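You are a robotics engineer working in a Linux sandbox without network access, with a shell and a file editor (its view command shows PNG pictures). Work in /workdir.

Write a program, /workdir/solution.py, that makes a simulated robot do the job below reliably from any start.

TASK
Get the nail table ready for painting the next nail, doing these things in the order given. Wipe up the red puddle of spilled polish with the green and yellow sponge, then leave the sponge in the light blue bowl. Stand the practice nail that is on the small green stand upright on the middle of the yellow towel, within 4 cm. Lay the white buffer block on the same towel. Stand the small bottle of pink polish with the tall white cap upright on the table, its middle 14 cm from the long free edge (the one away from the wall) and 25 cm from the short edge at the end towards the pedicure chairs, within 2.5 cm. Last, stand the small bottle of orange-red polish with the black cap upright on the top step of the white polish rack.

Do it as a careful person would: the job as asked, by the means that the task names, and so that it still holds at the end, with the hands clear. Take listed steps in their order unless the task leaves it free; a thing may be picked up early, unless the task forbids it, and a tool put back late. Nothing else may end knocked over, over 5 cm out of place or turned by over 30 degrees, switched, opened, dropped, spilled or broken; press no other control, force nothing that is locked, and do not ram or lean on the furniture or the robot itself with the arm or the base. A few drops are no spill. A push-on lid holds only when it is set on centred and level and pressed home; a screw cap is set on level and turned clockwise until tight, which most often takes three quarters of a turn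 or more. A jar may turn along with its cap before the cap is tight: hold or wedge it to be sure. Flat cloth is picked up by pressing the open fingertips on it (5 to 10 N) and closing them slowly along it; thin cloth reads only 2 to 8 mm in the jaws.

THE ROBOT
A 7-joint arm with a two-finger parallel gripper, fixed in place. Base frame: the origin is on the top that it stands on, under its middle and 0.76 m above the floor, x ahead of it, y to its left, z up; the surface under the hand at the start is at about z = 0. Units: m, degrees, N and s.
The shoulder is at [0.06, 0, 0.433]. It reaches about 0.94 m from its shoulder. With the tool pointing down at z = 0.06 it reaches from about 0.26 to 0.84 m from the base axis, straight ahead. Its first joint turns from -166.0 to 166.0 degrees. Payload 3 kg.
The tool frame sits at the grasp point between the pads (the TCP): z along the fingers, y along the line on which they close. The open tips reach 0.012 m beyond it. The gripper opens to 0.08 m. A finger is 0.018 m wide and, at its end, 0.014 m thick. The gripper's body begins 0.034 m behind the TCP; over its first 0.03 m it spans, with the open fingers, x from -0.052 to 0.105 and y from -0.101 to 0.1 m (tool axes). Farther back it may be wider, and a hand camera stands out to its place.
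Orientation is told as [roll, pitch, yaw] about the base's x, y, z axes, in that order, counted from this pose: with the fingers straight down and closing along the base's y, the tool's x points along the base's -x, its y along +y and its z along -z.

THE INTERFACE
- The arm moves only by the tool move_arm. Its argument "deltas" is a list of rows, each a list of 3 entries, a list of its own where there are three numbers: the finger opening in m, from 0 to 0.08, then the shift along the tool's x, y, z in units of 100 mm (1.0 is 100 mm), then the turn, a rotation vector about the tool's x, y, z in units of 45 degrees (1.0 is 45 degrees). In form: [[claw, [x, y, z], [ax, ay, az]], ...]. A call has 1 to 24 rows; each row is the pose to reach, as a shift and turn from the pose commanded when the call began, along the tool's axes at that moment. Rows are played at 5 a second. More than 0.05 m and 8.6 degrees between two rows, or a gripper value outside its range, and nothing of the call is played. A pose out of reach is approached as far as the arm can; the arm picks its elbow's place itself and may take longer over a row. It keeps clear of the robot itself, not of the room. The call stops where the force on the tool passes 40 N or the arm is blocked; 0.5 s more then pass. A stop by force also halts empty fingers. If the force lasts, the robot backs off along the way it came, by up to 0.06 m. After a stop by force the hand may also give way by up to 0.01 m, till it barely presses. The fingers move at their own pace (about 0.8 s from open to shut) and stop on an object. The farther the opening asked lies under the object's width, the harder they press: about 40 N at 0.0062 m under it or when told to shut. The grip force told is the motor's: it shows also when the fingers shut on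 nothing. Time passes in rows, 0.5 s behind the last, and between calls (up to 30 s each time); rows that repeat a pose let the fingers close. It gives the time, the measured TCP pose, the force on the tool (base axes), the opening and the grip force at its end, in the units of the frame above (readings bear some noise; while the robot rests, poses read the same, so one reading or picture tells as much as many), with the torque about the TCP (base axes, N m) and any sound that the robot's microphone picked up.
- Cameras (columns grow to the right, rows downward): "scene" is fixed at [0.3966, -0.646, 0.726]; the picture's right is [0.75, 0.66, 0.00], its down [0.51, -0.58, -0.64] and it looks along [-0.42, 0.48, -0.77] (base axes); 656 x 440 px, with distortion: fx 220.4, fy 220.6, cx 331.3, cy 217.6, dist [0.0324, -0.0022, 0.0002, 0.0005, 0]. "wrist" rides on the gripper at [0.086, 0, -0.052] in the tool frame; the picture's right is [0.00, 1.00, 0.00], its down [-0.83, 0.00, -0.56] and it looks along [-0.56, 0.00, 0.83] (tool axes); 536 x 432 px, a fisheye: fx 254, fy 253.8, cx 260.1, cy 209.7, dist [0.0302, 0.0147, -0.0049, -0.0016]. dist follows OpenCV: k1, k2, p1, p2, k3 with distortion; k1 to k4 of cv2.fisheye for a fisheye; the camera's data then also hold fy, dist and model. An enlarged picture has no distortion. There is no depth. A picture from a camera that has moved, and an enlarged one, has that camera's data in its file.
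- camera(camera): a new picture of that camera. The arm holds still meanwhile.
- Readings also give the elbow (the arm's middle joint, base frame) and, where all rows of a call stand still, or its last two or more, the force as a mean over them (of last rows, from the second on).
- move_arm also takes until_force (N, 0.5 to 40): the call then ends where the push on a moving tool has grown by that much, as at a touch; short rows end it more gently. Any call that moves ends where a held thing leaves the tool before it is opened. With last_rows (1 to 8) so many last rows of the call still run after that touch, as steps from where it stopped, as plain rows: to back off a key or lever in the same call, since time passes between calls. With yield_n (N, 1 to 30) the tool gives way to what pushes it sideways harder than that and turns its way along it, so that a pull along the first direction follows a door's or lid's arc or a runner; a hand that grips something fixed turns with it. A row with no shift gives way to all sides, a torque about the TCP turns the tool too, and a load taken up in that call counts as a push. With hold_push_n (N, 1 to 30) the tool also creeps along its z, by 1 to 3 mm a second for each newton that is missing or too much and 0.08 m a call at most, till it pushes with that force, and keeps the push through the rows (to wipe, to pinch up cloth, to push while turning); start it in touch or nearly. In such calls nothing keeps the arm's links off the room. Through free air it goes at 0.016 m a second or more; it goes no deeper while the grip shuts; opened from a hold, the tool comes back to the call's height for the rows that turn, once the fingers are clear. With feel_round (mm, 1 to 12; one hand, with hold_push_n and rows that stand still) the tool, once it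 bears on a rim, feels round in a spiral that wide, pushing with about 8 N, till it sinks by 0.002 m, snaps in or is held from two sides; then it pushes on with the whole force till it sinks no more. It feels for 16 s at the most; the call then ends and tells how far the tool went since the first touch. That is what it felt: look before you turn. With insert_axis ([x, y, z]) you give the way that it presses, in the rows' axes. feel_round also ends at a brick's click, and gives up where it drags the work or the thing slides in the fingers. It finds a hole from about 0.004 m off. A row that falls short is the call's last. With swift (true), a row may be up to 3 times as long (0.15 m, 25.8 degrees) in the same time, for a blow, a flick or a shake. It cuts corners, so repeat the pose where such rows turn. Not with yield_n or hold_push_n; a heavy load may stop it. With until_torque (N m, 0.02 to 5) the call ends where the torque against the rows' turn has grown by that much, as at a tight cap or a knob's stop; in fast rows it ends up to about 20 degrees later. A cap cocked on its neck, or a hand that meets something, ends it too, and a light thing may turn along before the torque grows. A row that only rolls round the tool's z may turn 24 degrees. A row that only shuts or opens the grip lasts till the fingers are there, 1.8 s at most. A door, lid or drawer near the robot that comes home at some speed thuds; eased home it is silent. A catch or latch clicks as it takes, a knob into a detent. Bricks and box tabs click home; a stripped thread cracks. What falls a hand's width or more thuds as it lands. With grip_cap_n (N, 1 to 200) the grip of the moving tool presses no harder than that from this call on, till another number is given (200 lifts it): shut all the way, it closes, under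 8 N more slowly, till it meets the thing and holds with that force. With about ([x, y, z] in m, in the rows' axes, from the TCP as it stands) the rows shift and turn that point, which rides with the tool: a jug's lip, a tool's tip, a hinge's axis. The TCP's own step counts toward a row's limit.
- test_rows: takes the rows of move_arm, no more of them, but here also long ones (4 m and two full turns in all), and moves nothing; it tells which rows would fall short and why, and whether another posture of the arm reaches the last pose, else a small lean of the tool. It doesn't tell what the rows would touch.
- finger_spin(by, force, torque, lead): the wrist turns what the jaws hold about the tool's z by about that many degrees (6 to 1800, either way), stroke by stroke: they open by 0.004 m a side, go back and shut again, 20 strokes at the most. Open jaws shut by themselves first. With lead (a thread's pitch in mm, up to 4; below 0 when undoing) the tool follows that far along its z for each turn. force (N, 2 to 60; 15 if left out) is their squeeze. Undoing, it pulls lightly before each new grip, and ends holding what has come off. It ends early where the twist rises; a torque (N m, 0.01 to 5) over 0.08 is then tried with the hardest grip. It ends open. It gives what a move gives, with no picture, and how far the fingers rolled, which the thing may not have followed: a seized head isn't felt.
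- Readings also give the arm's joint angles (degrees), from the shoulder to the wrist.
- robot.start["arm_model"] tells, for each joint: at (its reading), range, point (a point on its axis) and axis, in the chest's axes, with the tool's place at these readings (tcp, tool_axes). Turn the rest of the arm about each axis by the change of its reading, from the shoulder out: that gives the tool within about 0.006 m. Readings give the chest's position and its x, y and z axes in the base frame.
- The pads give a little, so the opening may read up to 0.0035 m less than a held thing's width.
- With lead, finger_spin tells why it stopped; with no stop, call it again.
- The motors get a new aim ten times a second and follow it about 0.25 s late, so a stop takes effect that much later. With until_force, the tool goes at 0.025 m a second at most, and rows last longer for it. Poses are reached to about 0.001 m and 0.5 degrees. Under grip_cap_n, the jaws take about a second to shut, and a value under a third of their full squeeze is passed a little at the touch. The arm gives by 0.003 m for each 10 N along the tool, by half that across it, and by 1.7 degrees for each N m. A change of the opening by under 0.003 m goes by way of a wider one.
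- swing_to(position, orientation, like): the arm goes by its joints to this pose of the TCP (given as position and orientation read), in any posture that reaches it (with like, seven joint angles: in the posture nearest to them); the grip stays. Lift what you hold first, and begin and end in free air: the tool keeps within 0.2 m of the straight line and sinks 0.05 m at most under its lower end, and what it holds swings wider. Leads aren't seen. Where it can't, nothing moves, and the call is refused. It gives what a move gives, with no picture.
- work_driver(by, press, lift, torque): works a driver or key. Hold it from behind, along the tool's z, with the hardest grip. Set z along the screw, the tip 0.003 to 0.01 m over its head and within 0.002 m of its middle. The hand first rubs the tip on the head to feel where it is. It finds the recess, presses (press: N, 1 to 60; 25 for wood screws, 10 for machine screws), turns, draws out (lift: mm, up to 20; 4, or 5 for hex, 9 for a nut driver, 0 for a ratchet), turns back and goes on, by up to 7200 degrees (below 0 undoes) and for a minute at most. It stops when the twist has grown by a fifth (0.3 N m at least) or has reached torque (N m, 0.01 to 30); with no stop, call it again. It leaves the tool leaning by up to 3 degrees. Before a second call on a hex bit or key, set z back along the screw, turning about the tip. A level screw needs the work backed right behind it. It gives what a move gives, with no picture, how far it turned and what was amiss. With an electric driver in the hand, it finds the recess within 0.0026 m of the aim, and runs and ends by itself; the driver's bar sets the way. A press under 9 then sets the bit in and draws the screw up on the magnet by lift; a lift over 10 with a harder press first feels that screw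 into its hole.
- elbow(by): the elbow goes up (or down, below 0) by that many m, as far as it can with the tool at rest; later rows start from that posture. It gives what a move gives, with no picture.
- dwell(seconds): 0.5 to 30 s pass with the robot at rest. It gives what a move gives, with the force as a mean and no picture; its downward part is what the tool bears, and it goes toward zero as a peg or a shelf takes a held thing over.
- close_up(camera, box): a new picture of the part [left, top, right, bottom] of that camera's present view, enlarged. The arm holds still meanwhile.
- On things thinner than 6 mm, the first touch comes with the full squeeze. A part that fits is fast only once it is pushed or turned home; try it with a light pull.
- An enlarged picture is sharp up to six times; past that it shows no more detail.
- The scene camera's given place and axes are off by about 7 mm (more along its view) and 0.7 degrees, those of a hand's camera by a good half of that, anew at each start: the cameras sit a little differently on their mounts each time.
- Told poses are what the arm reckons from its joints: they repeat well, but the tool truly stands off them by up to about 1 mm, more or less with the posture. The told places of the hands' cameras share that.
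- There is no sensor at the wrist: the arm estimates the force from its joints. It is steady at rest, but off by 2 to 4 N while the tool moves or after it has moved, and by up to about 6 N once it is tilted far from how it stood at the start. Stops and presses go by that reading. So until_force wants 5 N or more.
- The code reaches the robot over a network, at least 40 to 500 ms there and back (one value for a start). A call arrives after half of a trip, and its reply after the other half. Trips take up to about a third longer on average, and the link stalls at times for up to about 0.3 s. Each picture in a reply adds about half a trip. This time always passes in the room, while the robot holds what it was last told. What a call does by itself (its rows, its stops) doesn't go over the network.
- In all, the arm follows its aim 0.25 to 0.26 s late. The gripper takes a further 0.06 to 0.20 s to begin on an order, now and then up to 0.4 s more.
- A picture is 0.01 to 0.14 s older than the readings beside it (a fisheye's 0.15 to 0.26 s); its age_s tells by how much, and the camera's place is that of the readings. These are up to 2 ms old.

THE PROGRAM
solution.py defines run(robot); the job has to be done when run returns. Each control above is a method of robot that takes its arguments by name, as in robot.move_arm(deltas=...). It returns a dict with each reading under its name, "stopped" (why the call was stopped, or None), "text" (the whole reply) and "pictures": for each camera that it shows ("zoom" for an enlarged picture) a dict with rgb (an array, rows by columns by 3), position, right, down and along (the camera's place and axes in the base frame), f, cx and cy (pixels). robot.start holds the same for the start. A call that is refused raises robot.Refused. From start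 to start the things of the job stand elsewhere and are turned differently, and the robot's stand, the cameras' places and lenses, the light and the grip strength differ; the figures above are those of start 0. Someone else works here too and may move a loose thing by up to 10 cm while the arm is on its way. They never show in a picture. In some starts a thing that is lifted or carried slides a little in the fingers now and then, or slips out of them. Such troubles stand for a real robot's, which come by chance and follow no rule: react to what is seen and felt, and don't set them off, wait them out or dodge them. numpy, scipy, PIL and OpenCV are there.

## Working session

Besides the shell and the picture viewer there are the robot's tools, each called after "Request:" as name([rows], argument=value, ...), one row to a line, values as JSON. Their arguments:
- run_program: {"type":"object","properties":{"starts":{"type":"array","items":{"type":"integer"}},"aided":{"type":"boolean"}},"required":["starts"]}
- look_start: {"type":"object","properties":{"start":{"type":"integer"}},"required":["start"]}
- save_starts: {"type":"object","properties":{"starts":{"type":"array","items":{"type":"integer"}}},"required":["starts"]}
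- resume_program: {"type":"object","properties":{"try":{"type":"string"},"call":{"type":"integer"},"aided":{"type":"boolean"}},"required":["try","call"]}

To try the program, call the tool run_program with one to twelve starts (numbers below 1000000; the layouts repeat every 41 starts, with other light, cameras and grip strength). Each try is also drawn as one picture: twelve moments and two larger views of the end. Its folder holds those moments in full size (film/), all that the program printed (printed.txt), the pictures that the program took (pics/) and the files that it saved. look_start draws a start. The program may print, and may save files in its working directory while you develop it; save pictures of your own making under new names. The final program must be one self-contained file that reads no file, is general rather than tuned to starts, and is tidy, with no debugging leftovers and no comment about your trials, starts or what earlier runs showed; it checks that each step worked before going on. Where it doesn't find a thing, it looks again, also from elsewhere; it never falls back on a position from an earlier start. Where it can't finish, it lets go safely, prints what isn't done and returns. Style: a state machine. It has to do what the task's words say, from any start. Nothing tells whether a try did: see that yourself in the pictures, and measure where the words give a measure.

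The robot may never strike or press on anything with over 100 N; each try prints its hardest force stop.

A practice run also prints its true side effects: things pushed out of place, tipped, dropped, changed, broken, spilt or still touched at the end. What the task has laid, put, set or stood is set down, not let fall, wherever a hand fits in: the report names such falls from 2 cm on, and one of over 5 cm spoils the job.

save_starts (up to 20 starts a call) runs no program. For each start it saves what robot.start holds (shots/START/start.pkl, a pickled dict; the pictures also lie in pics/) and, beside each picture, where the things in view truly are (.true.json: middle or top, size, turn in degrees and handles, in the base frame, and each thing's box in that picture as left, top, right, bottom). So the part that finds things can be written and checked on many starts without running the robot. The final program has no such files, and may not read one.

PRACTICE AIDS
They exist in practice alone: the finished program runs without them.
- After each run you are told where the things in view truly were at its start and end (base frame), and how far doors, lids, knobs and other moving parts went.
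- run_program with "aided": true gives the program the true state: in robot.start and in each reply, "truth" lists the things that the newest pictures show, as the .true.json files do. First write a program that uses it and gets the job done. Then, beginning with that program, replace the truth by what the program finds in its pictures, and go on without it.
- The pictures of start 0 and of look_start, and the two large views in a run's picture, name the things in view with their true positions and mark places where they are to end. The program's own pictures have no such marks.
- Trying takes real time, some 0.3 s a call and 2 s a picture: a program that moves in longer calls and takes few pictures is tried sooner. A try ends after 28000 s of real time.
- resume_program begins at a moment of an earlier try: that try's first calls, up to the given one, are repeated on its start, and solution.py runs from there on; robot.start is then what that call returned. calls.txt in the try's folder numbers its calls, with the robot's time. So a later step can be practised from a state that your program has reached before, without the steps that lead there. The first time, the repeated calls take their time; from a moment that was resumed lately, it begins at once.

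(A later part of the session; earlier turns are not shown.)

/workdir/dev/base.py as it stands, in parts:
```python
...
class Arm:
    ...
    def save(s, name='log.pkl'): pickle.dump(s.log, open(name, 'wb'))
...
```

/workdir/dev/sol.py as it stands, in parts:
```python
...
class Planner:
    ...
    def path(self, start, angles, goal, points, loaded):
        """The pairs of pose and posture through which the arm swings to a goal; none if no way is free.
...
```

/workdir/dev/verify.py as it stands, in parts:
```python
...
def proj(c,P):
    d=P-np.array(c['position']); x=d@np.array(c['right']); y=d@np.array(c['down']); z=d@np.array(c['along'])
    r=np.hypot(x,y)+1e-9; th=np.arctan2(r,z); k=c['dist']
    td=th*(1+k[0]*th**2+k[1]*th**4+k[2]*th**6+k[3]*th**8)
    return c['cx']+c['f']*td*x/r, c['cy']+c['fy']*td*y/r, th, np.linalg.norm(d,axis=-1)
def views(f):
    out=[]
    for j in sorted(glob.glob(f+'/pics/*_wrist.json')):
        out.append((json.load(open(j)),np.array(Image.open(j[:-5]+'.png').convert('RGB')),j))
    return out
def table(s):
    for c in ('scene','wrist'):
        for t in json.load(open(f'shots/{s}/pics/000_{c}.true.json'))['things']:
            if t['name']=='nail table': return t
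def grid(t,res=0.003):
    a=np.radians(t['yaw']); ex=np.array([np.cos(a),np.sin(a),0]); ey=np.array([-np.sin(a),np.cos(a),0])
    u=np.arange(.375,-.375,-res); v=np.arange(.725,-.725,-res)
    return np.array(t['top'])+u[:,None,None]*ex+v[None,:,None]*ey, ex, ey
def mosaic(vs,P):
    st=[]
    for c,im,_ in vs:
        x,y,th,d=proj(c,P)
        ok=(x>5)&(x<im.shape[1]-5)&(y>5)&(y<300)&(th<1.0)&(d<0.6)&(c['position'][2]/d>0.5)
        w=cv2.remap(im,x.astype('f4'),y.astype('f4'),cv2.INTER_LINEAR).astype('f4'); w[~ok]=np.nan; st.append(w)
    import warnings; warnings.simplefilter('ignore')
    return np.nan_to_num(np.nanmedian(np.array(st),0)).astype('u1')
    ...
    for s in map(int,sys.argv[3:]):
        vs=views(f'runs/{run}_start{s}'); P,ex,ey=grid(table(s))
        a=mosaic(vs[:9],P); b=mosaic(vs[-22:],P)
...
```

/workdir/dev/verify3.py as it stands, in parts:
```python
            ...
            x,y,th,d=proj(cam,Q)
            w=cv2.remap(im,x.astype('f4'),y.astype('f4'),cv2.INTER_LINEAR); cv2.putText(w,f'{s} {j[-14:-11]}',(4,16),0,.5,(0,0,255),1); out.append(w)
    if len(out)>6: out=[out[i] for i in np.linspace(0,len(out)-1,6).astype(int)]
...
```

Request:
run_program(starts=[5013,5014,5015,5016,5017,5018,5019,5020,5021,5022,5023,5024])

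```text
start 5013: the program ran to its end; ended at 333 s after 183 calls; force stops 0; side effects: none; picture: runs/040_start5013/film.png
truly, at the start (base frame, m): sponge middle [0.295, 0.028, 0.016]; soak bowl middle [0.24, -0.21, 0.028], turned 0.0 degrees; practice nail on the green stand middle [0.389, 0.254, 0.013], turned 178.0 degrees; yellow hand towel middle [0.287, 0.782, 0.003], its own corners [[0.133, 0.632, 0.003], [0.415, 0.627, 0.003], [0.431, 0.914, 0.003], [0.148, 0.92, 0.003]], 100% lying open; white buffer block middle [0.11, 0.455, 0.013], turned -64.0 degrees; pink polish middle [0.2, 0.3, 0.025], turned -90.0 degrees; nail table top [0.255, 0.225, 0.0], turned 0.0 degrees; coral polish middle [0.26, 0.23, 0.025], turned -70.0 degrees; top step of the polish rack top [0.585, 0.14, 0.061], turned 0.0 degrees; yellow polish brush cap middle [0.587, 0.07, 0.104], turned -80.0 degrees; lilac polish brush cap middle [0.587, 0.015, 0.104], turned -100.0 degrees; teal polish brush cap middle [0.587, 0.125, 0.104], turned -94.0 degrees; navy polish brush cap middle [0.523, 0.075, 0.054], turned -82.0 degrees; plum polish brush cap middle [0.523, 0.01, 0.054], turned -90.0 degrees; polish remover cap middle [0.57, -0.1, 0.124], turned -90.0 degrees; yellow polish middle [0.587, 0.07, 0.087], turned -80.0 degrees
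truly, at the end (base frame, m): sponge middle [0.24, -0.21, 0.036]; soak bowl middle [0.24, -0.21, 0.028], turned 0.0 degrees; practice nail on the green stand middle [0.287, 0.783, 0.018], turned 70.0 degrees; yellow hand towel middle [0.286, 0.782, 0.003], its own corners [[0.133, 0.632, 0.003], [0.415, 0.629, 0.003], [0.43, 0.912, 0.004], [0.148, 0.92, 0.003]], 100% lying open; white buffer block middle [0.219, 0.729, 0.018], turned -3.0 degrees; nail table top [0.255, 0.225, 0.0], turned 0.0 degrees; coral polish middle [0.589, 0.249, 0.087], turned 102.0 degrees; top step of the polish rack top [0.585, 0.14, 0.061], turned 0.0 degrees; sanitiser spray trigger middle [0.404, -0.29, 0.18], turned to -0.0 degrees (shut 0.0, open 20.0); sanitiser spray middle [0.435, -0.29, 0.112], turned 0.0 degrees; pumice stone middle [0.23, -0.4, 0.016], turned 20.0 degrees; spa disinfectant cap middle [0.565, -0.27, 0.174], turned -90.0 degrees; practice nail on the blue stand middle [0.4, -0.18, 0.013], turned 0.0 degrees; teaspoon middle [0.41, -0.43, 0.007], turned 10.0 degrees; black emery board middle [0.05, -0.3, 0.002], turned 0.0 degrees; nail brush middle [0.05, -0.2, 0.017], turned 0.0 degrees
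truly, parts that move: sanitiser spray trigger turns from 0 (shut) to 20 (open) degrees: -0 at the start, -0 to -0 on the way, -0 at the end; nail lamp key slides from 0 (shut) to 2 (open) mm: -0 at the start, -0 to -0 on the way, -0 at the end; massage lotion pump slides from 0 (shut) to 13 (open) mm: -0 at the start, -0 to -0 on the way, -0 at the end; dial turns from 0 (shut) to 355 (open) degrees: 0 at the start, 0 to 0 on the way, 0 at the end
The table is ready.

start 5014: the program ran to its end; ended at 316 s after 195 calls; force stops 0; side effects: none; picture: runs/040_start5014/film.png
truly, at the start (base frame, m): sponge middle [0.376, 0.018, 0.016]; soak bowl middle [0.287, -0.21, 0.028], turned 10.0 degrees; practice nail on the green stand middle [0.297, 0.313, 0.013], turned -74.0 degrees; yellow hand towel middle [0.287, 0.782, 0.003], its own corners [[0.133, 0.632, 0.003], [0.415, 0.627, 0.003], [0.431, 0.914, 0.003], [0.148, 0.92, 0.003]], 100% lying open; white buffer block middle [0.039, 0.584, 0.013], turned 148.0 degrees; pink polish middle [0.2, 0.3, 0.025], turned -90.0 degrees; nail table top [0.255, 0.225, 0.0], turned 0.0 degrees; coral polish middle [0.26, 0.23, 0.025], turned -70.0 degrees; top step of the polish rack top [0.585, 0.113, 0.061], turned -1.0 degrees; taupe polish brush cap middle [0.588, 0.153, 0.104], turned -96.0 degrees; teal polish brush cap middle [0.587, 0.098, 0.104], turned -95.0 degrees; white polish brush cap middle [0.524, 0.18, 0.054], turned -85.0 degrees; yellow polish brush cap middle [0.586, 0.043, 0.104], turned -81.0 degrees; mint polish brush cap middle [0.523, 0.115, 0.054], turned -102.0 degrees; black polish brush cap middle [0.525, 0.245, 0.054], turned -89.0 degrees; taupe polish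 middle [0.588, 0.153, 0.087], turned -96.0 degrees
truly, at the end (base frame, m): sponge middle [0.288, -0.21, 0.036]; soak bowl middle [0.287, -0.21, 0.028], turned 10.0 degrees; practice nail on the green stand middle [0.294, 0.783, 0.018], turned 86.0 degrees; yellow hand towel middle [0.287, 0.782, 0.003], its own corners [[0.133, 0.632, 0.003], [0.415, 0.627, 0.003], [0.431, 0.914, 0.003], [0.148, 0.919, 0.003]], 100% lying open; white buffer block middle [0.218, 0.724, 0.018], turned 176.0 degrees; pink polish middle [0.02, 0.701, 0.025], turned -129.0 degrees; nail table top [0.255, 0.225, 0.0], turned 0.0 degrees; coral polish middle [0.589, 0.218, 0.087], turned 92.0 degrees; top step of the polish rack top [0.585, 0.113, 0.061], turned -1.0 degrees; sanitiser spray trigger middle [0.404, -0.29, 0.18], turned to -0.0 degrees (shut 0.0, open 20.0); sanitiser spray middle [0.435, -0.29, 0.112], turned 0.0 degrees; spa disinfectant cap middle [0.565, -0.27, 0.174], turned -90.0 degrees; pumice stone middle [0.23, -0.4, 0.016], turned 20.0 degrees; practice nail on the blue stand middle [0.4, -0.18, 0.013], turned 0.0 degrees; teaspoon middle [0.41, -0.43, 0.007], turned 10.0 degrees; salt tub lid middle [0.556, -0.4, 0.081], turned -90.0 degrees
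truly, parts that move: sanitiser spray trigger turns from 0 (shut) to 20 (open) degrees: -0 at the start, -0 to -0 on the way, -0 at the end; nail lamp key slides from 0 (shut) to 2 (open) mm: -0 at the start, -0 to -0 on the way, -0 at the end; massage lotion pump slides from 0 (shut) to 13 (open) mm: -0 at the start, -0 to -0 on the way, -0 at the end; dial turns from 0 (shut) to 355 (open) degrees: 0 at the start, 0 to 0 on the way, 0 at the end
The table is ready.

start 5015: the program ran to its end; ended at 323 s after 202 calls; force stops 0; side effects: none; picture: runs/040_start5015/film.png
truly, at the start (base frame, m): sponge middle [0.377, 0.005, 0.016]; soak bowl middle [0.239, -0.222, 0.028], turned 98.0 degrees; practice nail on the green stand middle [0.322, 0.345, 0.013], turned -156.0 degrees; yellow hand towel middle [0.287, 0.782, 0.003], its own corners [[0.133, 0.632, 0.003], [0.415, 0.627, 0.003], [0.431, 0.914, 0.003], [0.148, 0.92, 0.003]], 100% lying open; white buffer block middle [0.234, 0.512, 0.013], turned -147.0 degrees; pink polish middle [0.2, 0.3, 0.025], turned -90.0 degrees; nail table top [0.255, 0.225, 0.0], turned 0.0 degrees; coral polish middle [0.26, 0.23, 0.025], turned -70.0 degrees; top step of the polish rack top [0.582, 0.163, 0.061], turned -8.0 degrees; pink polish brush cap middle [0.2, 0.3, 0.042], turned -90.0 degrees; coral polish brush cap middle [0.26, 0.23, 0.042], turned -70.0 degrees; nail lamp key middle [0.36, 0.5, 0.099], slid to -0.0 (shut 0.0, open 0.002); practice nail on the gold stand middle [0.185, 0.14, 0.013], turned 0.0 degrees; nail lamp middle [0.4, 0.5, 0.049], turned 0.0 degrees
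truly, at the end (base frame, m): sponge middle [0.24, -0.222, 0.036]; soak bowl middle [0.239, -0.222, 0.028], turned 98.0 degrees; practice nail on the green stand middle [0.291, 0.79, 0.018], turned -111.0 degrees; yellow hand towel middle [0.286, 0.782, 0.003], its own corners [[0.133, 0.632, 0.003], [0.415, 0.629, 0.003], [0.43, 0.913, 0.003], [0.148, 0.92, 0.003]], 100% lying open; white buffer block middle [0.288, 0.719, 0.018], turned -34.0 degrees; pink polish middle [0.014, 0.704, 0.025], turned -71.0 degrees; nail table top [0.255, 0.225, 0.0], turned 0.0 degrees; coral polish middle [0.598, 0.269, 0.087], turned 85.0 degrees; top step of the polish rack top [0.582, 0.163, 0.061], turned -8.0 degrees; sanitiser spray trigger middle [0.404, -0.29, 0.18], turned to -0.0 degrees (shut 0.0, open 20.0); pumice stone middle [0.23, -0.4, 0.016], turned 20.0 degrees; sanitiser spray middle [0.435, -0.29, 0.112], turned 0.0 degrees; spa disinfectant cap middle [0.565, -0.27, 0.174], turned -90.0 degrees; black emery board middle [0.05, -0.3, 0.002], turned 0.0 degrees; nail brush middle [0.05, -0.2, 0.017], turned 0.0 degrees; teaspoon middle [0.41, -0.43, 0.007], turned 10.0 degrees
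truly, parts that move: nail lamp key slides from 0 (shut) to 2 (open) mm: -0 at the start, -0 to -0 on the way, -0 at the end; sanitiser spray trigger turns from 0 (shut) to 20 (open) degrees: -0 at the start, -0 to -0 on the way, -0 at the end; massage lotion pump slides from 0 (shut) to 13 (open) mm: -0 at the start, -0 to -0 on the way, -0 at the end; dial turns from 0 (shut) to 355 (open) degrees: 0 at the start, 0 to 0 on the way, 0 at the end
GRIP: the pink polish has left the fingers
The table is ready.

start 5016: the program ran to its end; ended at 296 s after 185 calls; force stops 0; side effects: none; picture: runs/040_start5016/film.png
truly, at the start (base frame, m): sponge middle [0.095, -0.262, 0.016]; soak bowl middle [0.258, -0.544, 0.028], turned -6.0 degrees; practice nail on the green stand middle [0.436, -0.051, 0.013], turned -96.0 degrees; yellow hand towel middle [0.287, 0.482, 0.003], its own corners [[0.133, 0.332, 0.003], [0.415, 0.327, 0.003], [0.431, 0.614, 0.003], [0.148, 0.62, 0.003]], 100% lying open; white buffer block middle [0.277, 0.06, 0.013], turned 7.0 degrees; pink polish middle [0.2, 0.0, 0.025], turned -90.0 degrees; nail table top [0.255, -0.075, 0.0], turned 0.0 degrees; coral polish middle [0.26, -0.07, 0.025], turned -70.0 degrees; top step of the polish rack top [0.585, -0.16, 0.061], turned 0.0 degrees; plum polish brush cap middle [0.523, -0.29, 0.054], turned -90.0 degrees; navy polish brush cap middle [0.523, -0.225, 0.054], turned -82.0 degrees; lilac polish brush cap middle [0.587, -0.285, 0.104], turned -100.0 degrees; polish remover cap middle [0.57, -0.4, 0.124], turned -90.0 degrees; yellow polish brush cap middle [0.587, -0.23, 0.104], turned -80.0 degrees; plum polish middle [0.523, -0.29, 0.037], turned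 -90.0 degrees; lilac polish middle [0.587, -0.285, 0.087], turned -100.0 degrees
truly, at the end (base frame, m): sponge middle [0.258, -0.545, 0.036]; soak bowl middle [0.258, -0.544, 0.028], turned -6.0 degrees; practice nail on the green stand middle [0.291, 0.487, 0.018], turned -22.0 degrees; yellow hand towel middle [0.287, 0.482, 0.003], its own corners [[0.134, 0.332, 0.003], [0.415, 0.327, 0.003], [0.431, 0.614, 0.003], [0.148, 0.62, 0.003]], 100% lying open; white buffer block middle [0.216, 0.422, 0.018], turned 56.0 degrees; pink polish middle [0.02, 0.401, 0.025], turned 7.0 degrees; nail table top [0.255, -0.075, 0.0], turned 0.0 degrees; coral polish middle [0.584, -0.051, 0.087], turned 132.0 degrees; top step of the polish rack top [0.585, -0.16, 0.061], turned 0.0 degrees; practice nail on the black stand middle [0.209, -0.31, 0.013], turned 0.0 degrees; practice nail on the grey stand middle [0.197, -0.235, 0.013], turned 0.0 degrees; nail brush middle [0.05, -0.5, 0.017], turned 0.0 degrees; sanitiser spray trigger middle [0.404, -0.59, 0.18], turned to -0.0 degrees (shut 0.0, open 20.0); cotton swab middle [0.325, -0.36, 0.003], turned 0.0 degrees; cotton swab middle [0.325, -0.382, 0.003], turned 4.0 degrees; cotton swab middle [0.325, -0.403, 0.003], turned 8.0 degrees
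truly, parts that move: nail lamp key slides from 0 (shut) to 2 (open) mm: -0 at the start, -0 to -0 on the way, -0 at the end; sanitiser spray trigger turns from 0 (shut) to 20 (open) degrees: -0 at the start, -0 to -0 on the way, -0 at the end; massage lotion pump slides from 0 (shut) to 13 (open) mm: -0 at the start, -0 to -0 on the way, -0 at the end; dial turns from 0 (shut) to 355 (open) degrees: 0 at the start, 0 to 0 on the way, 0 at the end
The table is ready.

start 5017: the program ran to its end; ended at 365 s after 193 calls; force stops 0; side effects: none; picture: runs/040_start5017/film.png
truly, at the start (base frame, m): sponge middle [0.09, -0.174, 0.016]; soak bowl middle [0.266, -0.437, 0.028], turned -6.0 degrees; practice nail on the green stand middle [0.333, 0.091, 0.013], turned -156.0 degrees; yellow hand towel middle [0.287, 0.582, 0.003], its own corners [[0.133, 0.432, 0.003], [0.415, 0.427, 0.003], [0.431, 0.714, 0.003], [0.148, 0.72, 0.003]], 100% lying open; white buffer block middle [0.142, 0.347, 0.013], turned -7.0 degrees; pink polish middle [0.2, 0.1, 0.025], turned -90.0 degrees; nail table top [0.255, 0.025, 0.0], turned 0.0 degrees; coral polish middle [0.26, 0.03, 0.025], turned -70.0 degrees; top step of the polish rack top [0.585, -0.06, 0.061], turned 0.0 degrees; nail lamp key middle [0.36, 0.3, 0.099], slid to -0.0 (shut 0.0, open 0.002); black polish brush cap middle [0.523, 0.07, 0.054], turned -88.0 degrees; nail lamp middle [0.4, 0.3, 0.049], turned 0.0 degrees; black polish middle [0.523, 0.07, 0.037], turned -88.0 degrees; white polish brush cap middle [0.523, 0.005, 0.054], turned -84.0 degrees; taupe polish brush cap middle [0.587, -0.02, 0.104], turned -95.0 degrees; white polish middle [0.523, 0.005, 0.037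], turned -84.0 degrees
truly, at the end (base frame, m): sponge middle [0.266, -0.437, 0.036]; soak bowl middle [0.266, -0.437, 0.028], turned -6.0 degrees; practice nail on the green stand middle [0.291, 0.587, 0.018], turned -100.0 degrees; yellow hand towel middle [0.287, 0.582, 0.003], its own corners [[0.133, 0.432, 0.003], [0.415, 0.427, 0.003], [0.431, 0.714, 0.003], [0.148, 0.719, 0.003]], 100% lying open; white buffer block middle [0.222, 0.664, 0.018], turned -3.0 degrees; pink polish middle [0.019, 0.502, 0.025], turned -38.0 degrees; nail table top [0.255, 0.025, 0.0], turned 0.0 degrees; coral polish middle [0.586, 0.048, 0.087], turned 84.0 degrees; top step of the polish rack top [0.585, -0.06, 0.061], turned 0.0 degrees; sanitiser spray trigger middle [0.404, -0.49, 0.18], turned to -0.0 degrees (shut 0.0, open 20.0); cotton swab middle [0.325, -0.303, 0.003], turned 8.0 degrees; practice nail on the black stand middle [0.209, -0.21, 0.013], turned 0.0 degrees; cotton swab middle [0.325, -0.282, 0.003], turned 4.0 degrees; nail brush middle [0.05, -0.4, 0.017], turned 0.0 degrees; cotton swab middle [0.325, -0.26, 0.003], turned 0.0 degrees; sanitiser spray middle [0.435, -0.49, 0.112], turned 0.0 degrees
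truly, parts that move: nail lamp key slides from 0 (shut) to 2 (open) mm: -0 at the start, -0 to -0 on the way, -0 at the end; sanitiser spray trigger turns from 0 (shut) to 20 (open) degrees: -0 at the start, -0 to -0 on the way, -0 at the end; massage lotion pump slides from 0 (shut) to 13 (open) mm: -0 at the start, -0 to -0 on the way, -0 at the end; dial turns from 0 (shut) to 355 (open) degrees: 0 at the start, 0 to 0 on the way, 0 at the end
The table is ready.

start 5018: the program ran to its end; ended at 357 s after 216 calls; force stops 0; side effects: none; picture: runs/040_start5018/film.png
truly, at the start (base frame, m): sponge middle [0.299, -0.18, 0.016]; soak bowl middle [0.191, -0.327, 0.028], turned -179.0 degrees; practice nail on the green stand middle [0.327, 0.131, 0.013], turned -15.0 degrees; yellow hand towel middle [0.287, 0.582, 0.003], its own corners [[0.133, 0.432, 0.003], [0.415, 0.427, 0.003], [0.431, 0.714, 0.003], [0.148, 0.72, 0.003]], 100% lying open; white buffer block middle [-0.021, 0.24, 0.013], turned 156.0 degrees; pink polish middle [0.2, 0.1, 0.025], turned -90.0 degrees; nail table top [0.255, 0.025, 0.0], turned 0.0 degrees; coral polish middle [0.26, 0.03, 0.025], turned -70.0 degrees; top step of the polish rack top [0.562, 0.008, 0.061], turned 16.0 degrees; taupe polish brush cap middle [0.553, 0.047, 0.104], turned -79.0 degrees; teal polish brush cap middle [0.568, -0.005, 0.104], turned -78.0 degrees; taupe polish middle [0.553, 0.047, 0.087], turned -79.0 degrees; teal polish middle [0.568, -0.005, 0.087], turned -78.0 degrees; yellow polish brush cap middle [0.583, -0.058, 0.104], turned -63.0 degrees; white polish brush cap middle [0.484, 0.053, 0.054], turned -67.0 degrees; black polish brush cap middle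 [0.466, 0.116, 0.054], turned -71.0 degrees
truly, at the end (base frame, m): sponge middle [0.192, -0.327, 0.036]; soak bowl middle [0.191, -0.327, 0.028], turned -179.0 degrees; practice nail on the green stand middle [0.292, 0.585, 0.018], turned 28.0 degrees; yellow hand towel middle [0.288, 0.582, 0.003], its own corners [[0.134, 0.433, 0.003], [0.415, 0.427, 0.003], [0.431, 0.714, 0.003], [0.148, 0.72, 0.003]], 100% lying open; white buffer block middle [0.222, 0.666, 0.018], turned 146.0 degrees; pink polish middle [0.022, 0.498, 0.025], turned -22.0 degrees; nail table top [0.255, 0.025, 0.0], turned 0.0 degrees; coral polish middle [0.532, 0.112, 0.087], turned 55.0 degrees; top step of the polish rack top [0.562, 0.008, 0.061], turned 16.0 degrees; nail brush middle [0.05, -0.4, 0.017], turned 0.0 degrees; sanitiser spray trigger middle [0.404, -0.49, 0.18], turned to -0.0 degrees (shut 0.0, open 20.0); black emery board middle [0.05, -0.5, 0.002], turned 0.0 degrees; practice nail on the black stand middle [0.209, -0.21, 0.013], turned 0.0 degrees; cotton swab middle [0.325, -0.303, 0.003], turned 8.0 degrees; cotton swab middle [0.325, -0.282, 0.003], turned 4.0 degrees; cotton swab middle [0.325, -0.26, 0.003], turned 0.0 degrees
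truly, parts that move: nail lamp key slides from 0 (shut) to 2 (open) mm: -0 at the start, -0 to -0 on the way, -0 at the end; sanitiser spray trigger turns from 0 (shut) to 20 (open) degrees: -0 at the start, -0 to -0 on the way, -0 at the end; massage lotion pump slides from 0 (shut) to 13 (open) mm: -0 at the start, -0 to -0 on the way, -0 at the end; dial turns from 0 (shut) to 355 (open) degrees: 0 at the start, 0 to 0 on the way, 0 at the end
REACH: there is no free way
REACH: there is no free way
The table is ready.

start 5019: the program ran to its end; ended at 326 s after 210 calls; force stops 0; side effects: none; picture: runs/040_start5019/film.png
truly, at the start (base frame, m): sponge middle [0.412, 0.067, 0.016]; soak bowl middle [0.26, -0.192, 0.028], turned 15.0 degrees; practice nail on the green stand middle [0.291, 0.38, 0.013], turned -16.0 degrees; yellow hand towel middle [0.287, 0.832, 0.003], its own corners [[0.133, 0.682, 0.003], [0.415, 0.677, 0.003], [0.431, 0.964, 0.003], [0.148, 0.97, 0.003]], 100% lying open; white buffer block middle [0.02, 0.506, 0.013], turned -72.0 degrees; pink polish middle [0.2, 0.35, 0.025], turned -90.0 degrees; nail table top [0.255, 0.275, 0.0], turned 0.0 degrees; coral polish middle [0.26, 0.28, 0.025], turned -70.0 degrees; top step of the polish rack top [0.585, 0.19, 0.061], turned 0.0 degrees; yellow polish brush cap middle [0.587, 0.12, 0.104], turned -80.0 degrees; lilac polish brush cap middle [0.587, 0.065, 0.104], turned -100.0 degrees; teal polish brush cap middle [0.587, 0.175, 0.104], turned -94.0 degrees; navy polish brush cap middle [0.523, 0.125, 0.054], turned -82.0 degrees; plum polish brush cap middle [0.523, 0.06, 0.054], turned -90.0 degrees; yellow polish middle [0.587, 0.12, 0.087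], turned -80.0 degrees; taupe polish brush cap middle [0.587, 0.23, 0.104], turned -95.0 degrees
truly, at the end (base frame, m): sponge middle [0.261, -0.192, 0.036]; soak bowl middle [0.26, -0.192, 0.028], turned 15.0 degrees; practice nail on the green stand middle [0.285, 0.808, 0.018], turned 39.0 degrees; yellow hand towel middle [0.287, 0.832, 0.003], its own corners [[0.133, 0.682, 0.003], [0.415, 0.678, 0.003], [0.431, 0.963, 0.004], [0.148, 0.97, 0.003]], 100% lying open; white buffer block middle [0.219, 0.769, 0.018], turned 57.0 degrees; nail table top [0.255, 0.275, 0.0], turned 0.0 degrees; coral polish middle [0.588, 0.298, 0.087], turned 112.0 degrees; top step of the polish rack top [0.585, 0.19, 0.061], turned 0.0 degrees; sanitiser spray trigger middle [0.404, -0.24, 0.18], turned to -0.0 degrees (shut 0.0, open 20.0); sanitiser spray middle [0.435, -0.24, 0.112], turned 0.0 degrees; pumice stone middle [0.23, -0.35, 0.016], turned 20.0 degrees; spa disinfectant cap middle [0.565, -0.22, 0.174], turned -90.0 degrees; teaspoon middle [0.41, -0.38, 0.007], turned 10.0 degrees; salt tub lid middle [0.556, -0.35, 0.081], turned -90.0 degrees; practice nail on the blue stand middle [0.4, -0.13, 0.013], turned 0.0 degrees; spa disinfectant middle [0.565, -0.22, 0.089], turned -90.0 degrees
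truly, parts that move: sanitiser spray trigger turns from 0 (shut) to 20 (open) degrees: -0 at the start, -0 to -0 on the way, -0 at the end; nail lamp key slides from 0 (shut) to 2 (open) mm: -0 at the start, -0 to -0 on the way, -0 at the end; dial turns from 0 (shut) to 355 (open) degrees: 0 at the start, 0 to 0 on the way, 0 at the end; massage lotion pump slides from 0 (shut) to 13 (open) mm: -0 at the start, -0 to -0 on the way, -0 at the end
The table is ready.

start 5020: the program ran to its end; ended at 291 s after 179 calls; force stops 0; side effects: none; picture: runs/040_start5020/film.png
truly, at the start (base frame, m): sponge middle [0.363, 0.02, 0.016]; soak bowl middle [0.225, -0.239, 0.028], turned 88.0 degrees; practice nail on the green stand middle [0.277, 0.295, 0.013], turned 157.0 degrees; yellow hand towel middle [0.287, 0.782, 0.003], its own corners [[0.133, 0.632, 0.003], [0.415, 0.627, 0.003], [0.431, 0.914, 0.003], [0.148, 0.92, 0.003]], 100% lying open; white buffer block middle [0.189, 0.475, 0.013], turned -123.0 degrees; pink polish middle [0.2, 0.3, 0.025], turned -90.0 degrees; nail table top [0.255, 0.225, 0.0], turned 0.0 degrees; coral polish middle [0.26, 0.23, 0.025], turned -70.0 degrees; top step of the polish rack top [0.585, 0.14, 0.061], turned 0.0 degrees; coral polish brush cap middle [0.26, 0.23, 0.042], turned -70.0 degrees; pink polish brush cap middle [0.2, 0.3, 0.042], turned -90.0 degrees; nail lamp key middle [0.36, 0.5, 0.099], slid to -0.0 (shut 0.0, open 0.002); black polish brush cap middle [0.523, 0.27, 0.054], turned -88.0 degrees; white polish brush cap middle [0.523, 0.205, 0.054], turned -84.0 degrees; nail lamp middle [0.4, 0.5, 0.049], turned 0.0 degrees; taupe polish brush cap middle [0.587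, 0.18, 0.104], turned -95.0 degrees
truly, at the end (base frame, m): sponge middle [0.225, -0.24, 0.036]; soak bowl middle [0.225, -0.239, 0.028], turned 88.0 degrees; practice nail on the green stand middle [0.295, 0.785, 0.018], turned 19.0 degrees; yellow hand towel middle [0.287, 0.782, 0.003], its own corners [[0.133, 0.632, 0.003], [0.415, 0.627, 0.003], [0.431, 0.914, 0.003], [0.148, 0.92, 0.003]], 100% lying open; white buffer block middle [0.22, 0.72, 0.018], turned -122.0 degrees; pink polish middle [0.022, 0.697, 0.025], turned -59.0 degrees; nail table top [0.255, 0.225, 0.0], turned 0.0 degrees; coral polish middle [0.587, 0.247, 0.087], turned 53.0 degrees; top step of the polish rack top [0.585, 0.14, 0.061], turned 0.0 degrees; sanitiser spray trigger middle [0.404, -0.29, 0.18], turned to -0.0 degrees (shut 0.0, open 20.0); pumice stone middle [0.23, -0.4, 0.016], turned 20.0 degrees; sanitiser spray middle [0.435, -0.29, 0.112], turned 0.0 degrees; black emery board middle [0.05, -0.3, 0.002], turned 0.0 degrees; nail brush middle [0.05, -0.2, 0.017], turned 0.0 degrees; spa disinfectant cap middle [0.565, -0.27, 0.174], turned -90.0 degrees; teaspoon middle [0.41, -0.43, 0.007], turned 10.0 degrees
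truly, parts that move: nail lamp key slides from 0 (shut) to 2 (open) mm: -0 at the start, -0 to -0 on the way, -0 at the end; sanitiser spray trigger turns from 0 (shut) to 20 (open) degrees: -0 at the start, -0 to -0 on the way, -0 at the end; massage lotion pump slides from 0 (shut) to 13 (open) mm: -0 at the start, -0 to -0 on the way, -0 at the end; dial turns from 0 (shut) to 355 (open) degrees: 0 at the start, 0 to 0 on the way, 0 at the end
The table is ready.

start 5021: the program ran to its end; ended at 420 s after 203 calls; force stops 0; side effects: none; picture: runs/040_start5021/film.png
truly, at the start (base frame, m): sponge middle [0.259, -0.172, 0.016]; soak bowl middle [0.007, -0.286, 0.028], turned 160.0 degrees; practice nail on the green stand middle [0.526, -0.046, 0.013], turned 9.0 degrees; yellow hand towel middle [0.756, 0.421, 0.003], its own corners [[0.541, 0.424, 0.003], [0.737, 0.221, 0.003], [0.951, 0.413, 0.003], [0.755, 0.617, 0.003]], 100% lying open; white buffer block middle [0.435, 0.096, 0.013], turned 43.0 degrees; pink polish middle [0.353, 0.142, 0.025], turned -135.0 degrees; nail table top [0.339, 0.05, 0.0], turned -45.0 degrees; coral polish middle [0.346, 0.05, 0.025], turned -115.0 degrees; top step of the polish rack top [0.514, -0.268, 0.061], turned -45.0 degrees; black polish brush cap middle [0.563, -0.132, 0.054], turned -133.0 degrees; taupe polish brush cap middle [0.544, -0.241, 0.104], turned -140.0 degrees; white polish brush cap middle [0.517, -0.178, 0.054], turned -129.0 degrees; black polish middle [0.563, -0.132, 0.037], turned -133.0 degrees; taupe polish middle [0.544, -0.241, 0.087], turned -140.0 degrees; teal polish brush cap middle [0.505, -0.28, 0.104], turned -140.0 degrees; mint polish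 brush cap middle [0.47, -0.224, 0.054], turned -146.0 degrees
truly, at the end (base frame, m): sponge middle [0.007, -0.286, 0.036]; soak bowl middle [0.007, -0.286, 0.028], turned 160.0 degrees; practice nail on the green stand middle [0.765, 0.423, 0.018], turned 150.0 degrees; yellow hand towel middle [0.756, 0.421, 0.003], its own corners [[0.541, 0.423, 0.003], [0.737, 0.221, 0.003], [0.951, 0.413, 0.003], [0.754, 0.616, 0.003]], 100% lying open; white buffer block middle [0.665, 0.427, 0.018], turned 129.0 degrees; pink polish middle [0.508, 0.549, 0.025], turned -105.0 degrees; nail table top [0.339, 0.05, 0.0], turned -45.0 degrees; coral polish middle [0.594, -0.193, 0.087], turned 4.0 degrees; top step of the polish rack top [0.514, -0.268, 0.061], turned -45.0 degrees; sanitiser spray trigger middle [0.081, -0.42, 0.18], turned to -0.0 degrees (shut 0.0, open 20.0); pumice stone middle [-0.12, -0.375, 0.016], turned -25.0 degrees; sanitiser spray middle [0.103, -0.442, 0.112], turned -45.0 degrees; spa disinfectant cap middle [0.209, -0.519, 0.174], turned -135.0 degrees; teaspoon middle [-0.014, -0.523, 0.007], turned -35.0 degrees; black emery board middle [-0.177, -0.177, 0.002], turned -45.0 degrees; practice nail on the blue stand middle [0.156, -0.339, 0.013], turned -45.0 degrees
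truly, parts that move: nail lamp key slides from 0 (shut) to 2 (open) mm: -0 at the start, -0 to -0 on the way, -0 at the end; sanitiser spray trigger turns from 0 (shut) to 20 (open) degrees: -0 at the start, -0 to -0 on the way, -0 at the end; dial turns from 0 (shut) to 355 (open) degrees: 0 at the start, 0 to 0 on the way, 0 at the end; massage lotion pump slides from 0 (shut) to 13 (open) mm: -0 at the start, -0 to -0 on the way, -0 at the end
REACH: there is no free way
The table is ready.

start 5022: the program ran to its end; ended at 294 s after 184 calls; force stops 0; side effects: none; picture: runs/040_start5022/film.png
truly, at the start (base frame, m): sponge middle [0.24, -0.132, 0.016]; soak bowl middle [-0.001, -0.285, 0.028], turned -111.0 degrees; practice nail on the green stand middle [0.46, 0.098, 0.013], turned -45.0 degrees; yellow hand towel middle [0.756, 0.421, 0.003], its own corners [[0.541, 0.424, 0.003], [0.737, 0.22, 0.003], [0.951, 0.413, 0.003], [0.755, 0.617, 0.003]], 100% lying open; white buffer block middle [0.577, 0.277, 0.013], turned 50.0 degrees; pink polish middle [0.354, 0.141, 0.025], turned -135.0 degrees; nail table top [0.339, 0.049, 0.0], turned -45.0 degrees; coral polish middle [0.346, 0.049, 0.025], turned -115.0 degrees; top step of the polish rack top [0.502, -0.225, 0.061], turned -48.0 degrees; nail lamp key middle [0.608, 0.17, 0.099], slid to -0.0 (shut 0.0, open 0.002); pink polish brush cap middle [0.354, 0.141, 0.042], turned -135.0 degrees; coral polish brush cap middle [0.346, 0.049, 0.042], turned -115.0 degrees; nail lamp middle [0.636, 0.141, 0.049], turned -45.0 degrees; black polish brush cap middle [0.556, -0.092, 0.054], turned -135.0 degrees; white polish brush cap middle [0.508, -0.136, 0.054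], turned -131.0 degrees; black polish middle [0.556, -0.092, 0.037], turned -135.0 degrees
truly, at the end (base frame, m): sponge middle [-0.001, -0.286, 0.037]; soak bowl middle [-0.001, -0.285, 0.028], turned -111.0 degrees; practice nail on the green stand middle [0.764, 0.42, 0.018], turned 24.0 degrees; yellow hand towel middle [0.756, 0.42, 0.003], its own corners [[0.541, 0.424, 0.003], [0.737, 0.22, 0.003], [0.951, 0.413, 0.003], [0.755, 0.617, 0.003]], 100% lying open; white buffer block middle [0.713, 0.37, 0.018], turned 136.0 degrees; pink polish middle [0.507, 0.547, 0.025], turned -115.0 degrees; nail table top [0.339, 0.049, 0.0], turned -45.0 degrees; coral polish middle [0.58, -0.151, 0.087], turned -63.0 degrees; top step of the polish rack top [0.502, -0.225, 0.061], turned -48.0 degrees; sanitiser spray trigger middle [0.081, -0.42, 0.18], turned to -0.0 degrees (shut 0.0, open 20.0); pumice stone middle [-0.12, -0.375, 0.016], turned -25.0 degrees; sanitiser spray middle [0.103, -0.442, 0.112], turned -45.0 degrees; black emery board middle [-0.177, -0.177, 0.002], turned -45.0 degrees; spa disinfectant cap middle [0.208, -0.519, 0.174], turned -135.0 degrees; teaspoon middle [-0.014, -0.523, 0.007], turned -35.0 degrees; nail brush middle [-0.106, -0.106, 0.017], turned -45.0 degrees
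truly, parts that move: nail lamp key slides from 0 (shut) to 2 (open) mm: -0 at the start, -0 to -0 on the way, -0 at the end; sanitiser spray trigger turns from 0 (shut) to 20 (open) degrees: -0 at the start, -0 to -0 on the way, -0 at the end; massage lotion pump slides from 0 (shut) to 13 (open) mm: -0 at the start, -0 to -0 on the way, -0 at the end; dial turns from 0 (shut) to 355 (open) degrees: 0 at the start, 0 to 0 on the way, 0 at the end
The table is ready.

start 5023: the program ran to its end; ended at 361 s after 185 calls; force stops 0; side effects: none; picture: runs/040_start5023/film.png
truly, at the start (base frame, m): sponge middle [0.413, 0.012, 0.016]; soak bowl middle [0.243, -0.242, 0.028], turned 21.0 degrees; practice nail on the green stand middle [0.297, 0.311, 0.013], turned -18.0 degrees; yellow hand towel middle [0.287, 0.782, 0.003], its own corners [[0.133, 0.632, 0.003], [0.415, 0.627, 0.003], [0.431, 0.914, 0.003], [0.148, 0.92, 0.003]], 100% lying open; white buffer block middle [0.057, 0.579, 0.013], turned -50.0 degrees; pink polish middle [0.2, 0.3, 0.025], turned -90.0 degrees; nail table top [0.255, 0.225, 0.0], turned 0.0 degrees; coral polish middle [0.26, 0.23, 0.025], turned -70.0 degrees; top step of the polish rack top [0.585, 0.14, 0.061], turned 0.0 degrees; taupe polish brush cap middle [0.587, 0.18, 0.104], turned -95.0 degrees; teal polish brush cap middle [0.587, 0.125, 0.104], turned -94.0 degrees; yellow polish brush cap middle [0.587, 0.07, 0.104], turned -80.0 degrees; mint polish brush cap middle [0.523, 0.14, 0.054], turned -101.0 degrees; white polish brush cap middle [0.523, 0.205, 0.054], turned -84.0 degrees; taupe polish middle [0.587, 0.18, 0.087], turned -95.0 degrees; navy polish brush cap middle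 [0.523, 0.075, 0.054], turned -82.0 degrees
truly, at the end (base frame, m): sponge middle [0.243, -0.242, 0.036]; soak bowl middle [0.243, -0.242, 0.028], turned 21.0 degrees; practice nail on the green stand middle [0.293, 0.788, 0.018], turned -165.0 degrees; yellow hand towel middle [0.287, 0.782, 0.003], its own corners [[0.133, 0.632, 0.003], [0.415, 0.627, 0.003], [0.43, 0.914, 0.003], [0.148, 0.92, 0.003]], 100% lying open; white buffer block middle [0.218, 0.722, 0.018], turned -94.0 degrees; pink polish middle [0.022, 0.7, 0.025], turned -63.0 degrees; nail table top [0.255, 0.225, 0.0], turned 0.0 degrees; coral polish middle [0.585, 0.245, 0.087], turned 85.0 degrees; top step of the polish rack top [0.585, 0.14, 0.061], turned 0.0 degrees; sanitiser spray trigger middle [0.404, -0.29, 0.18], turned to -0.0 degrees (shut 0.0, open 20.0); pumice stone middle [0.23, -0.4, 0.016], turned 20.0 degrees; sanitiser spray middle [0.435, -0.29, 0.112], turned 0.0 degrees; black emery board middle [0.05, -0.3, 0.002], turned 0.0 degrees; spa disinfectant cap middle [0.565, -0.27, 0.174], turned -90.0 degrees; nail brush middle [0.05, -0.2, 0.017], turned 0.0 degrees; teaspoon middle [0.41, -0.43, 0.007], turned 10.0 degrees
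truly, parts that move: sanitiser spray trigger turns from 0 (shut) to 20 (open) degrees: -0 at the start, -0 to -0 on the way, -0 at the end; nail lamp key slides from 0 (shut) to 2 (open) mm: -0 at the start, -0 to -0 on the way, -0 at the end; dial turns from 0 (shut) to 355 (open) degrees: 0 at the start, 0 to 0 on the way, 0 at the end; massage lotion pump slides from 0 (shut) to 13 (open) mm: -0 at the start, -0 to -0 on the way, -0 at the end
The table is ready.

start 5024: the program ran to its end; ended at 377 s after 193 calls; force stops 0; side effects: none; picture: runs/040_start5024/film.png
truly, at the start (base frame, m): sponge middle [0.119, -0.228, 0.016]; soak bowl middle [0.269, -0.448, 0.028], turned 141.0 degrees; practice nail on the green stand middle [0.378, 0.13, 0.013], turned 11.0 degrees; yellow hand towel middle [0.287, 0.582, 0.003], its own corners [[0.133, 0.432, 0.003], [0.415, 0.427, 0.003], [0.431, 0.714, 0.003], [0.148, 0.72, 0.003]], 100% lying open; white buffer block middle [0.106, 0.25, 0.013], turned 144.0 degrees; pink polish middle [0.2, 0.1, 0.025], turned -90.0 degrees; nail table top [0.255, 0.025, 0.0], turned 0.0 degrees; coral polish middle [0.26, 0.03, 0.025], turned -70.0 degrees; top step of the polish rack top [0.552, 0.01, 0.061], turned 7.0 degrees; nail lamp key middle [0.36, 0.3, 0.099], slid to -0.0 (shut 0.0, open 0.002); nail lamp middle [0.4, 0.3, 0.049], turned 0.0 degrees; nail lamp plug middle [0.624, 0.47, 0.2], turned -90.0 degrees; massage lotion pump middle [0.561, 0.54, 0.156], slid to -0.0 (shut 0.0, open 0.013); black polish brush cap middle [0.475, 0.131, 0.054], turned -81.0 degrees; nail lamp cord middle [0.584, 0.407, 0.036]; black polish middle [0.475, 0.131, 0.037], turned -81.0 degrees
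truly, at the end (base frame, m): sponge middle [0.269, -0.448, 0.037]; soak bowl middle [0.269, -0.448, 0.028], turned 141.0 degrees; practice nail on the green stand middle [0.29, 0.587, 0.018], turned 52.0 degrees; yellow hand towel middle [0.287, 0.582, 0.003], its own corners [[0.133, 0.433, 0.003], [0.414, 0.427, 0.003], [0.431, 0.714, 0.003], [0.148, 0.716, 0.003]], 100% lying open; white buffer block middle [0.221, 0.594, 0.018], turned 115.0 degrees; pink polish middle [0.021, 0.498, 0.025], turned -17.0 degrees; nail table top [0.255, 0.025, 0.0], turned 0.0 degrees; coral polish middle [0.539, 0.118, 0.087], turned 58.0 degrees; top step of the polish rack top [0.552, 0.01, 0.061], turned 7.0 degrees; sanitiser spray trigger middle [0.404, -0.49, 0.18], turned to -0.0 degrees (shut 0.0, open 20.0); nail brush middle [0.05, -0.4, 0.017], turned 0.0 degrees; practice nail on the black stand middle [0.209, -0.21, 0.013], turned 0.0 degrees; cotton swab middle [0.325, -0.303, 0.003], turned 8.0 degrees; cotton swab middle [0.325, -0.282, 0.003], turned 4.0 degrees; black emery board middle [0.05, -0.5, 0.002], turned 0.0 degrees; cotton swab middle [0.325, -0.26, 0.003], turned 0.0 degrees
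truly, parts that move: nail lamp key slides from 0 (shut) to 2 (open) mm: -0 at the start, -0 to -0 on the way, -0 at the end; massage lotion pump slides from 0 (shut) to 13 (open) mm: -0 at the start, -0 to -0 on the way, -0 at the end; sanitiser spray trigger turns from 0 (shut) to 20 (open) degrees: -0 at the start, -0 to -0 on the way, -0 at the end; dial turns from 0 (shut) to 355 (open) degrees: 0 at the start, 0 to 0 on the way, 0 at the end
The table is ready.
```

Request:
save_starts(starts=[5013,5014,5015,5016,5017,5018,5019,5020,5021,5022,5023,5024])

```text
shots/5013: start.pkl, pics/000_scene.true.json, pics/000_wrist.true.json
shots/5014: start.pkl, pics/000_scene.true.json, pics/000_wrist.true.json
shots/5015: start.pkl, pics/000_scene.true.json, pics/000_wrist.true.json
shots/5016: start.pkl, pics/000_scene.true.json, pics/000_wrist.true.json
shots/5017: start.pkl, pics/000_scene.true.json, pics/000_wrist.true.json
shots/5018: start.pkl, pics/000_scene.true.json, pics/000_wrist.true.json
shots/5019: start.pkl, pics/000_scene.true.json, pics/000_wrist.true.json
shots/5020: start.pkl, pics/000_scene.true.json, pics/000_wrist.true.json
shots/5021: start.pkl, pics/000_scene.true.json, pics/000_wrist.true.json
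shots/5022: start.pkl, pics/000_scene.true.json, pics/000_wrist.true.json
shots/5023: start.pkl, pics/000_scene.true.json, pics/000_wrist.true.json
shots/5024: start.pkl, pics/000_scene.true.json, pics/000_wrist.true.json
```

```bash
cd /workdir; cat > dev/verify4.py <<'E'
import sys; sys.path.insert(0,'dev')
from verify import *
run=sys.argv[1]; tiles=[]
for s in map(int,sys.argv[3:]):
    vs=views(f'runs/{run}_start{s}'); t=table(s); P,ex,ey=grid(t)
    a=mosaic(vs[:9],P).astype(int)
    red=((a[...,0]>2.2*a[...,1])&(a[...,0]>60)).astype('u1')
    n,l,st,ce=cv2.connectedComponentsWithStats(red); k=1+np.argmax(st[1:,4]); c=P[int(ce[k][1]),int(ce[k][0])]
    g=np.arange(.08,-.08,-.001)[:160]; sq=lambda c:c+g[:,None,None]*ex+g[None,:,None]*ey
    goal=np.array(t['top'])+ex*(-.375+.14)+ey*(.725-.25)
    def good(Q,dmax):
        out=[]
        for cam,im,j in vs:
            x,y,th,d=proj(cam,Q[35:125,35:125])
            if (x>5).all() and (x<im.shape[1]-5).all() and (y>0).all() and (y<300).all() and th.max()<1.1 and cam['position'][2]/d.mean()>.5 and d.mean()<dmax:
                x,y,th,d=proj(cam,Q)
                w=cv2.remap(im,x.astype('f4'),y.astype('f4'),cv2.INTER_LINEAR); cv2.putText(w,f'{s} {j[-14:-11]}',(4,16),0,.5,(0,0,255),1); out.append(w)
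        return out
    pu=good(sq(c),.38); pk=good(sq(goal),.5); p=pk[-1].copy(); cv2.circle(p,(80,80),25,(0,255,0),1)
    tiles.append(np.pad(np.hstack([pu[0],pu[-1],p]),((2,2),(4,4),(0,0)),constant_values=255))
while len(tiles)%2: tiles.append(tiles[0]*0)
Image.fromarray(np.vstack([np.hstack(tiles[i:i+2]) for i in range(0,len(tiles),2)])).save(sys.argv[2])
E
python3 dev/verify4.py 040 dev/vc.png $(seq 5013 5024)
```

```text
(no output)
```

View /workdir/dev/vc.png

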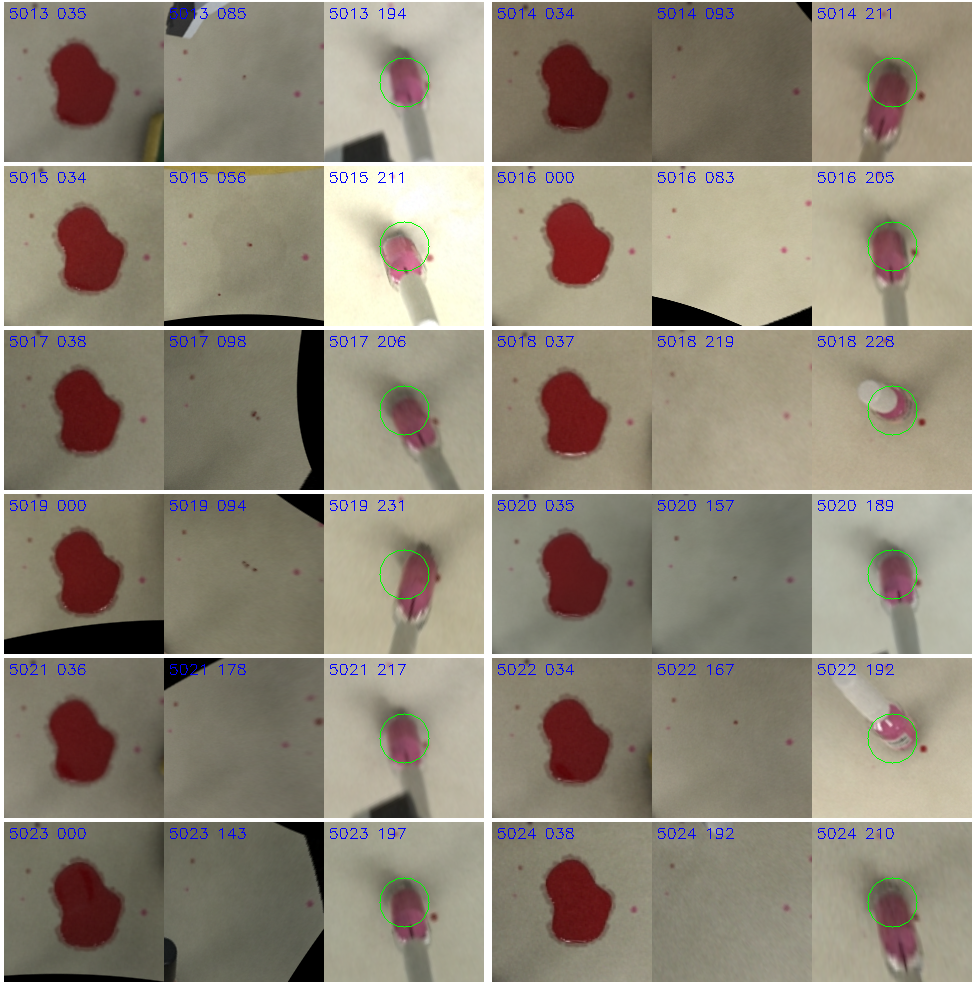

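```bash
cd /workdir; cat > dev/verify5.py <<'E'
import sys; sys.path.insert(0,'dev')
from verify import *
run=sys.argv[1]; rows=[]
for s in map(int,sys.argv[3:]):
    vs=views(f'runs/{run}_start{s}'); t=table(s); P,ex,ey=grid(t)
    goal=np.array(t['top'])+ex*(-.375+.14)+ey*(.725-.25); out=[]
    for cam,im,j in vs[-26:]:
        x,y,th,d=proj(cam,goal[None]+[0,0,.03])
        if 40<x[0]<496 and 20<y[0]<330 and d[0]<.45:
            S=5; big=cv2.resize(im,None,fx=S,fy=S,interpolation=cv2.INTER_CUBIC); a=np.linspace(0,2*np.pi,40)
            for r,z,col in ((.017,0,(0,255,0)),(.011,.076,(0,0,255))):
                u,v,_,_=proj(cam,goal+np.c_[r*np.cos(a),r*np.sin(a),0*a+z]); cv2.polylines(big,[np.int32(np.c_[(u+.5)*S,(v+.5)*S])],True,col,1)
            w=cv2.getRectSubPix(big,(400,400),((x[0]+.5)*S,(y[0]+.5)*S)); w=cv2.resize(w,(240,240),interpolation=cv2.INTER_AREA); cv2.putText(w,f'{s} {j[-14:-11]}',(4,16),0,.5,(0,0,255),1); out.append(w)
    out=out[-8:]; out+=[np.zeros((240,240,3),'u1')]*(8-len(out)); rows+= [np.hstack(out[:4]),np.hstack(out[4:])]
Image.fromarray(np.vstack(rows)).save(sys.argv[2])
E
python3 dev/verify5.py 040 dev/ve.png 5019 5013
```

```text
(no output)
```

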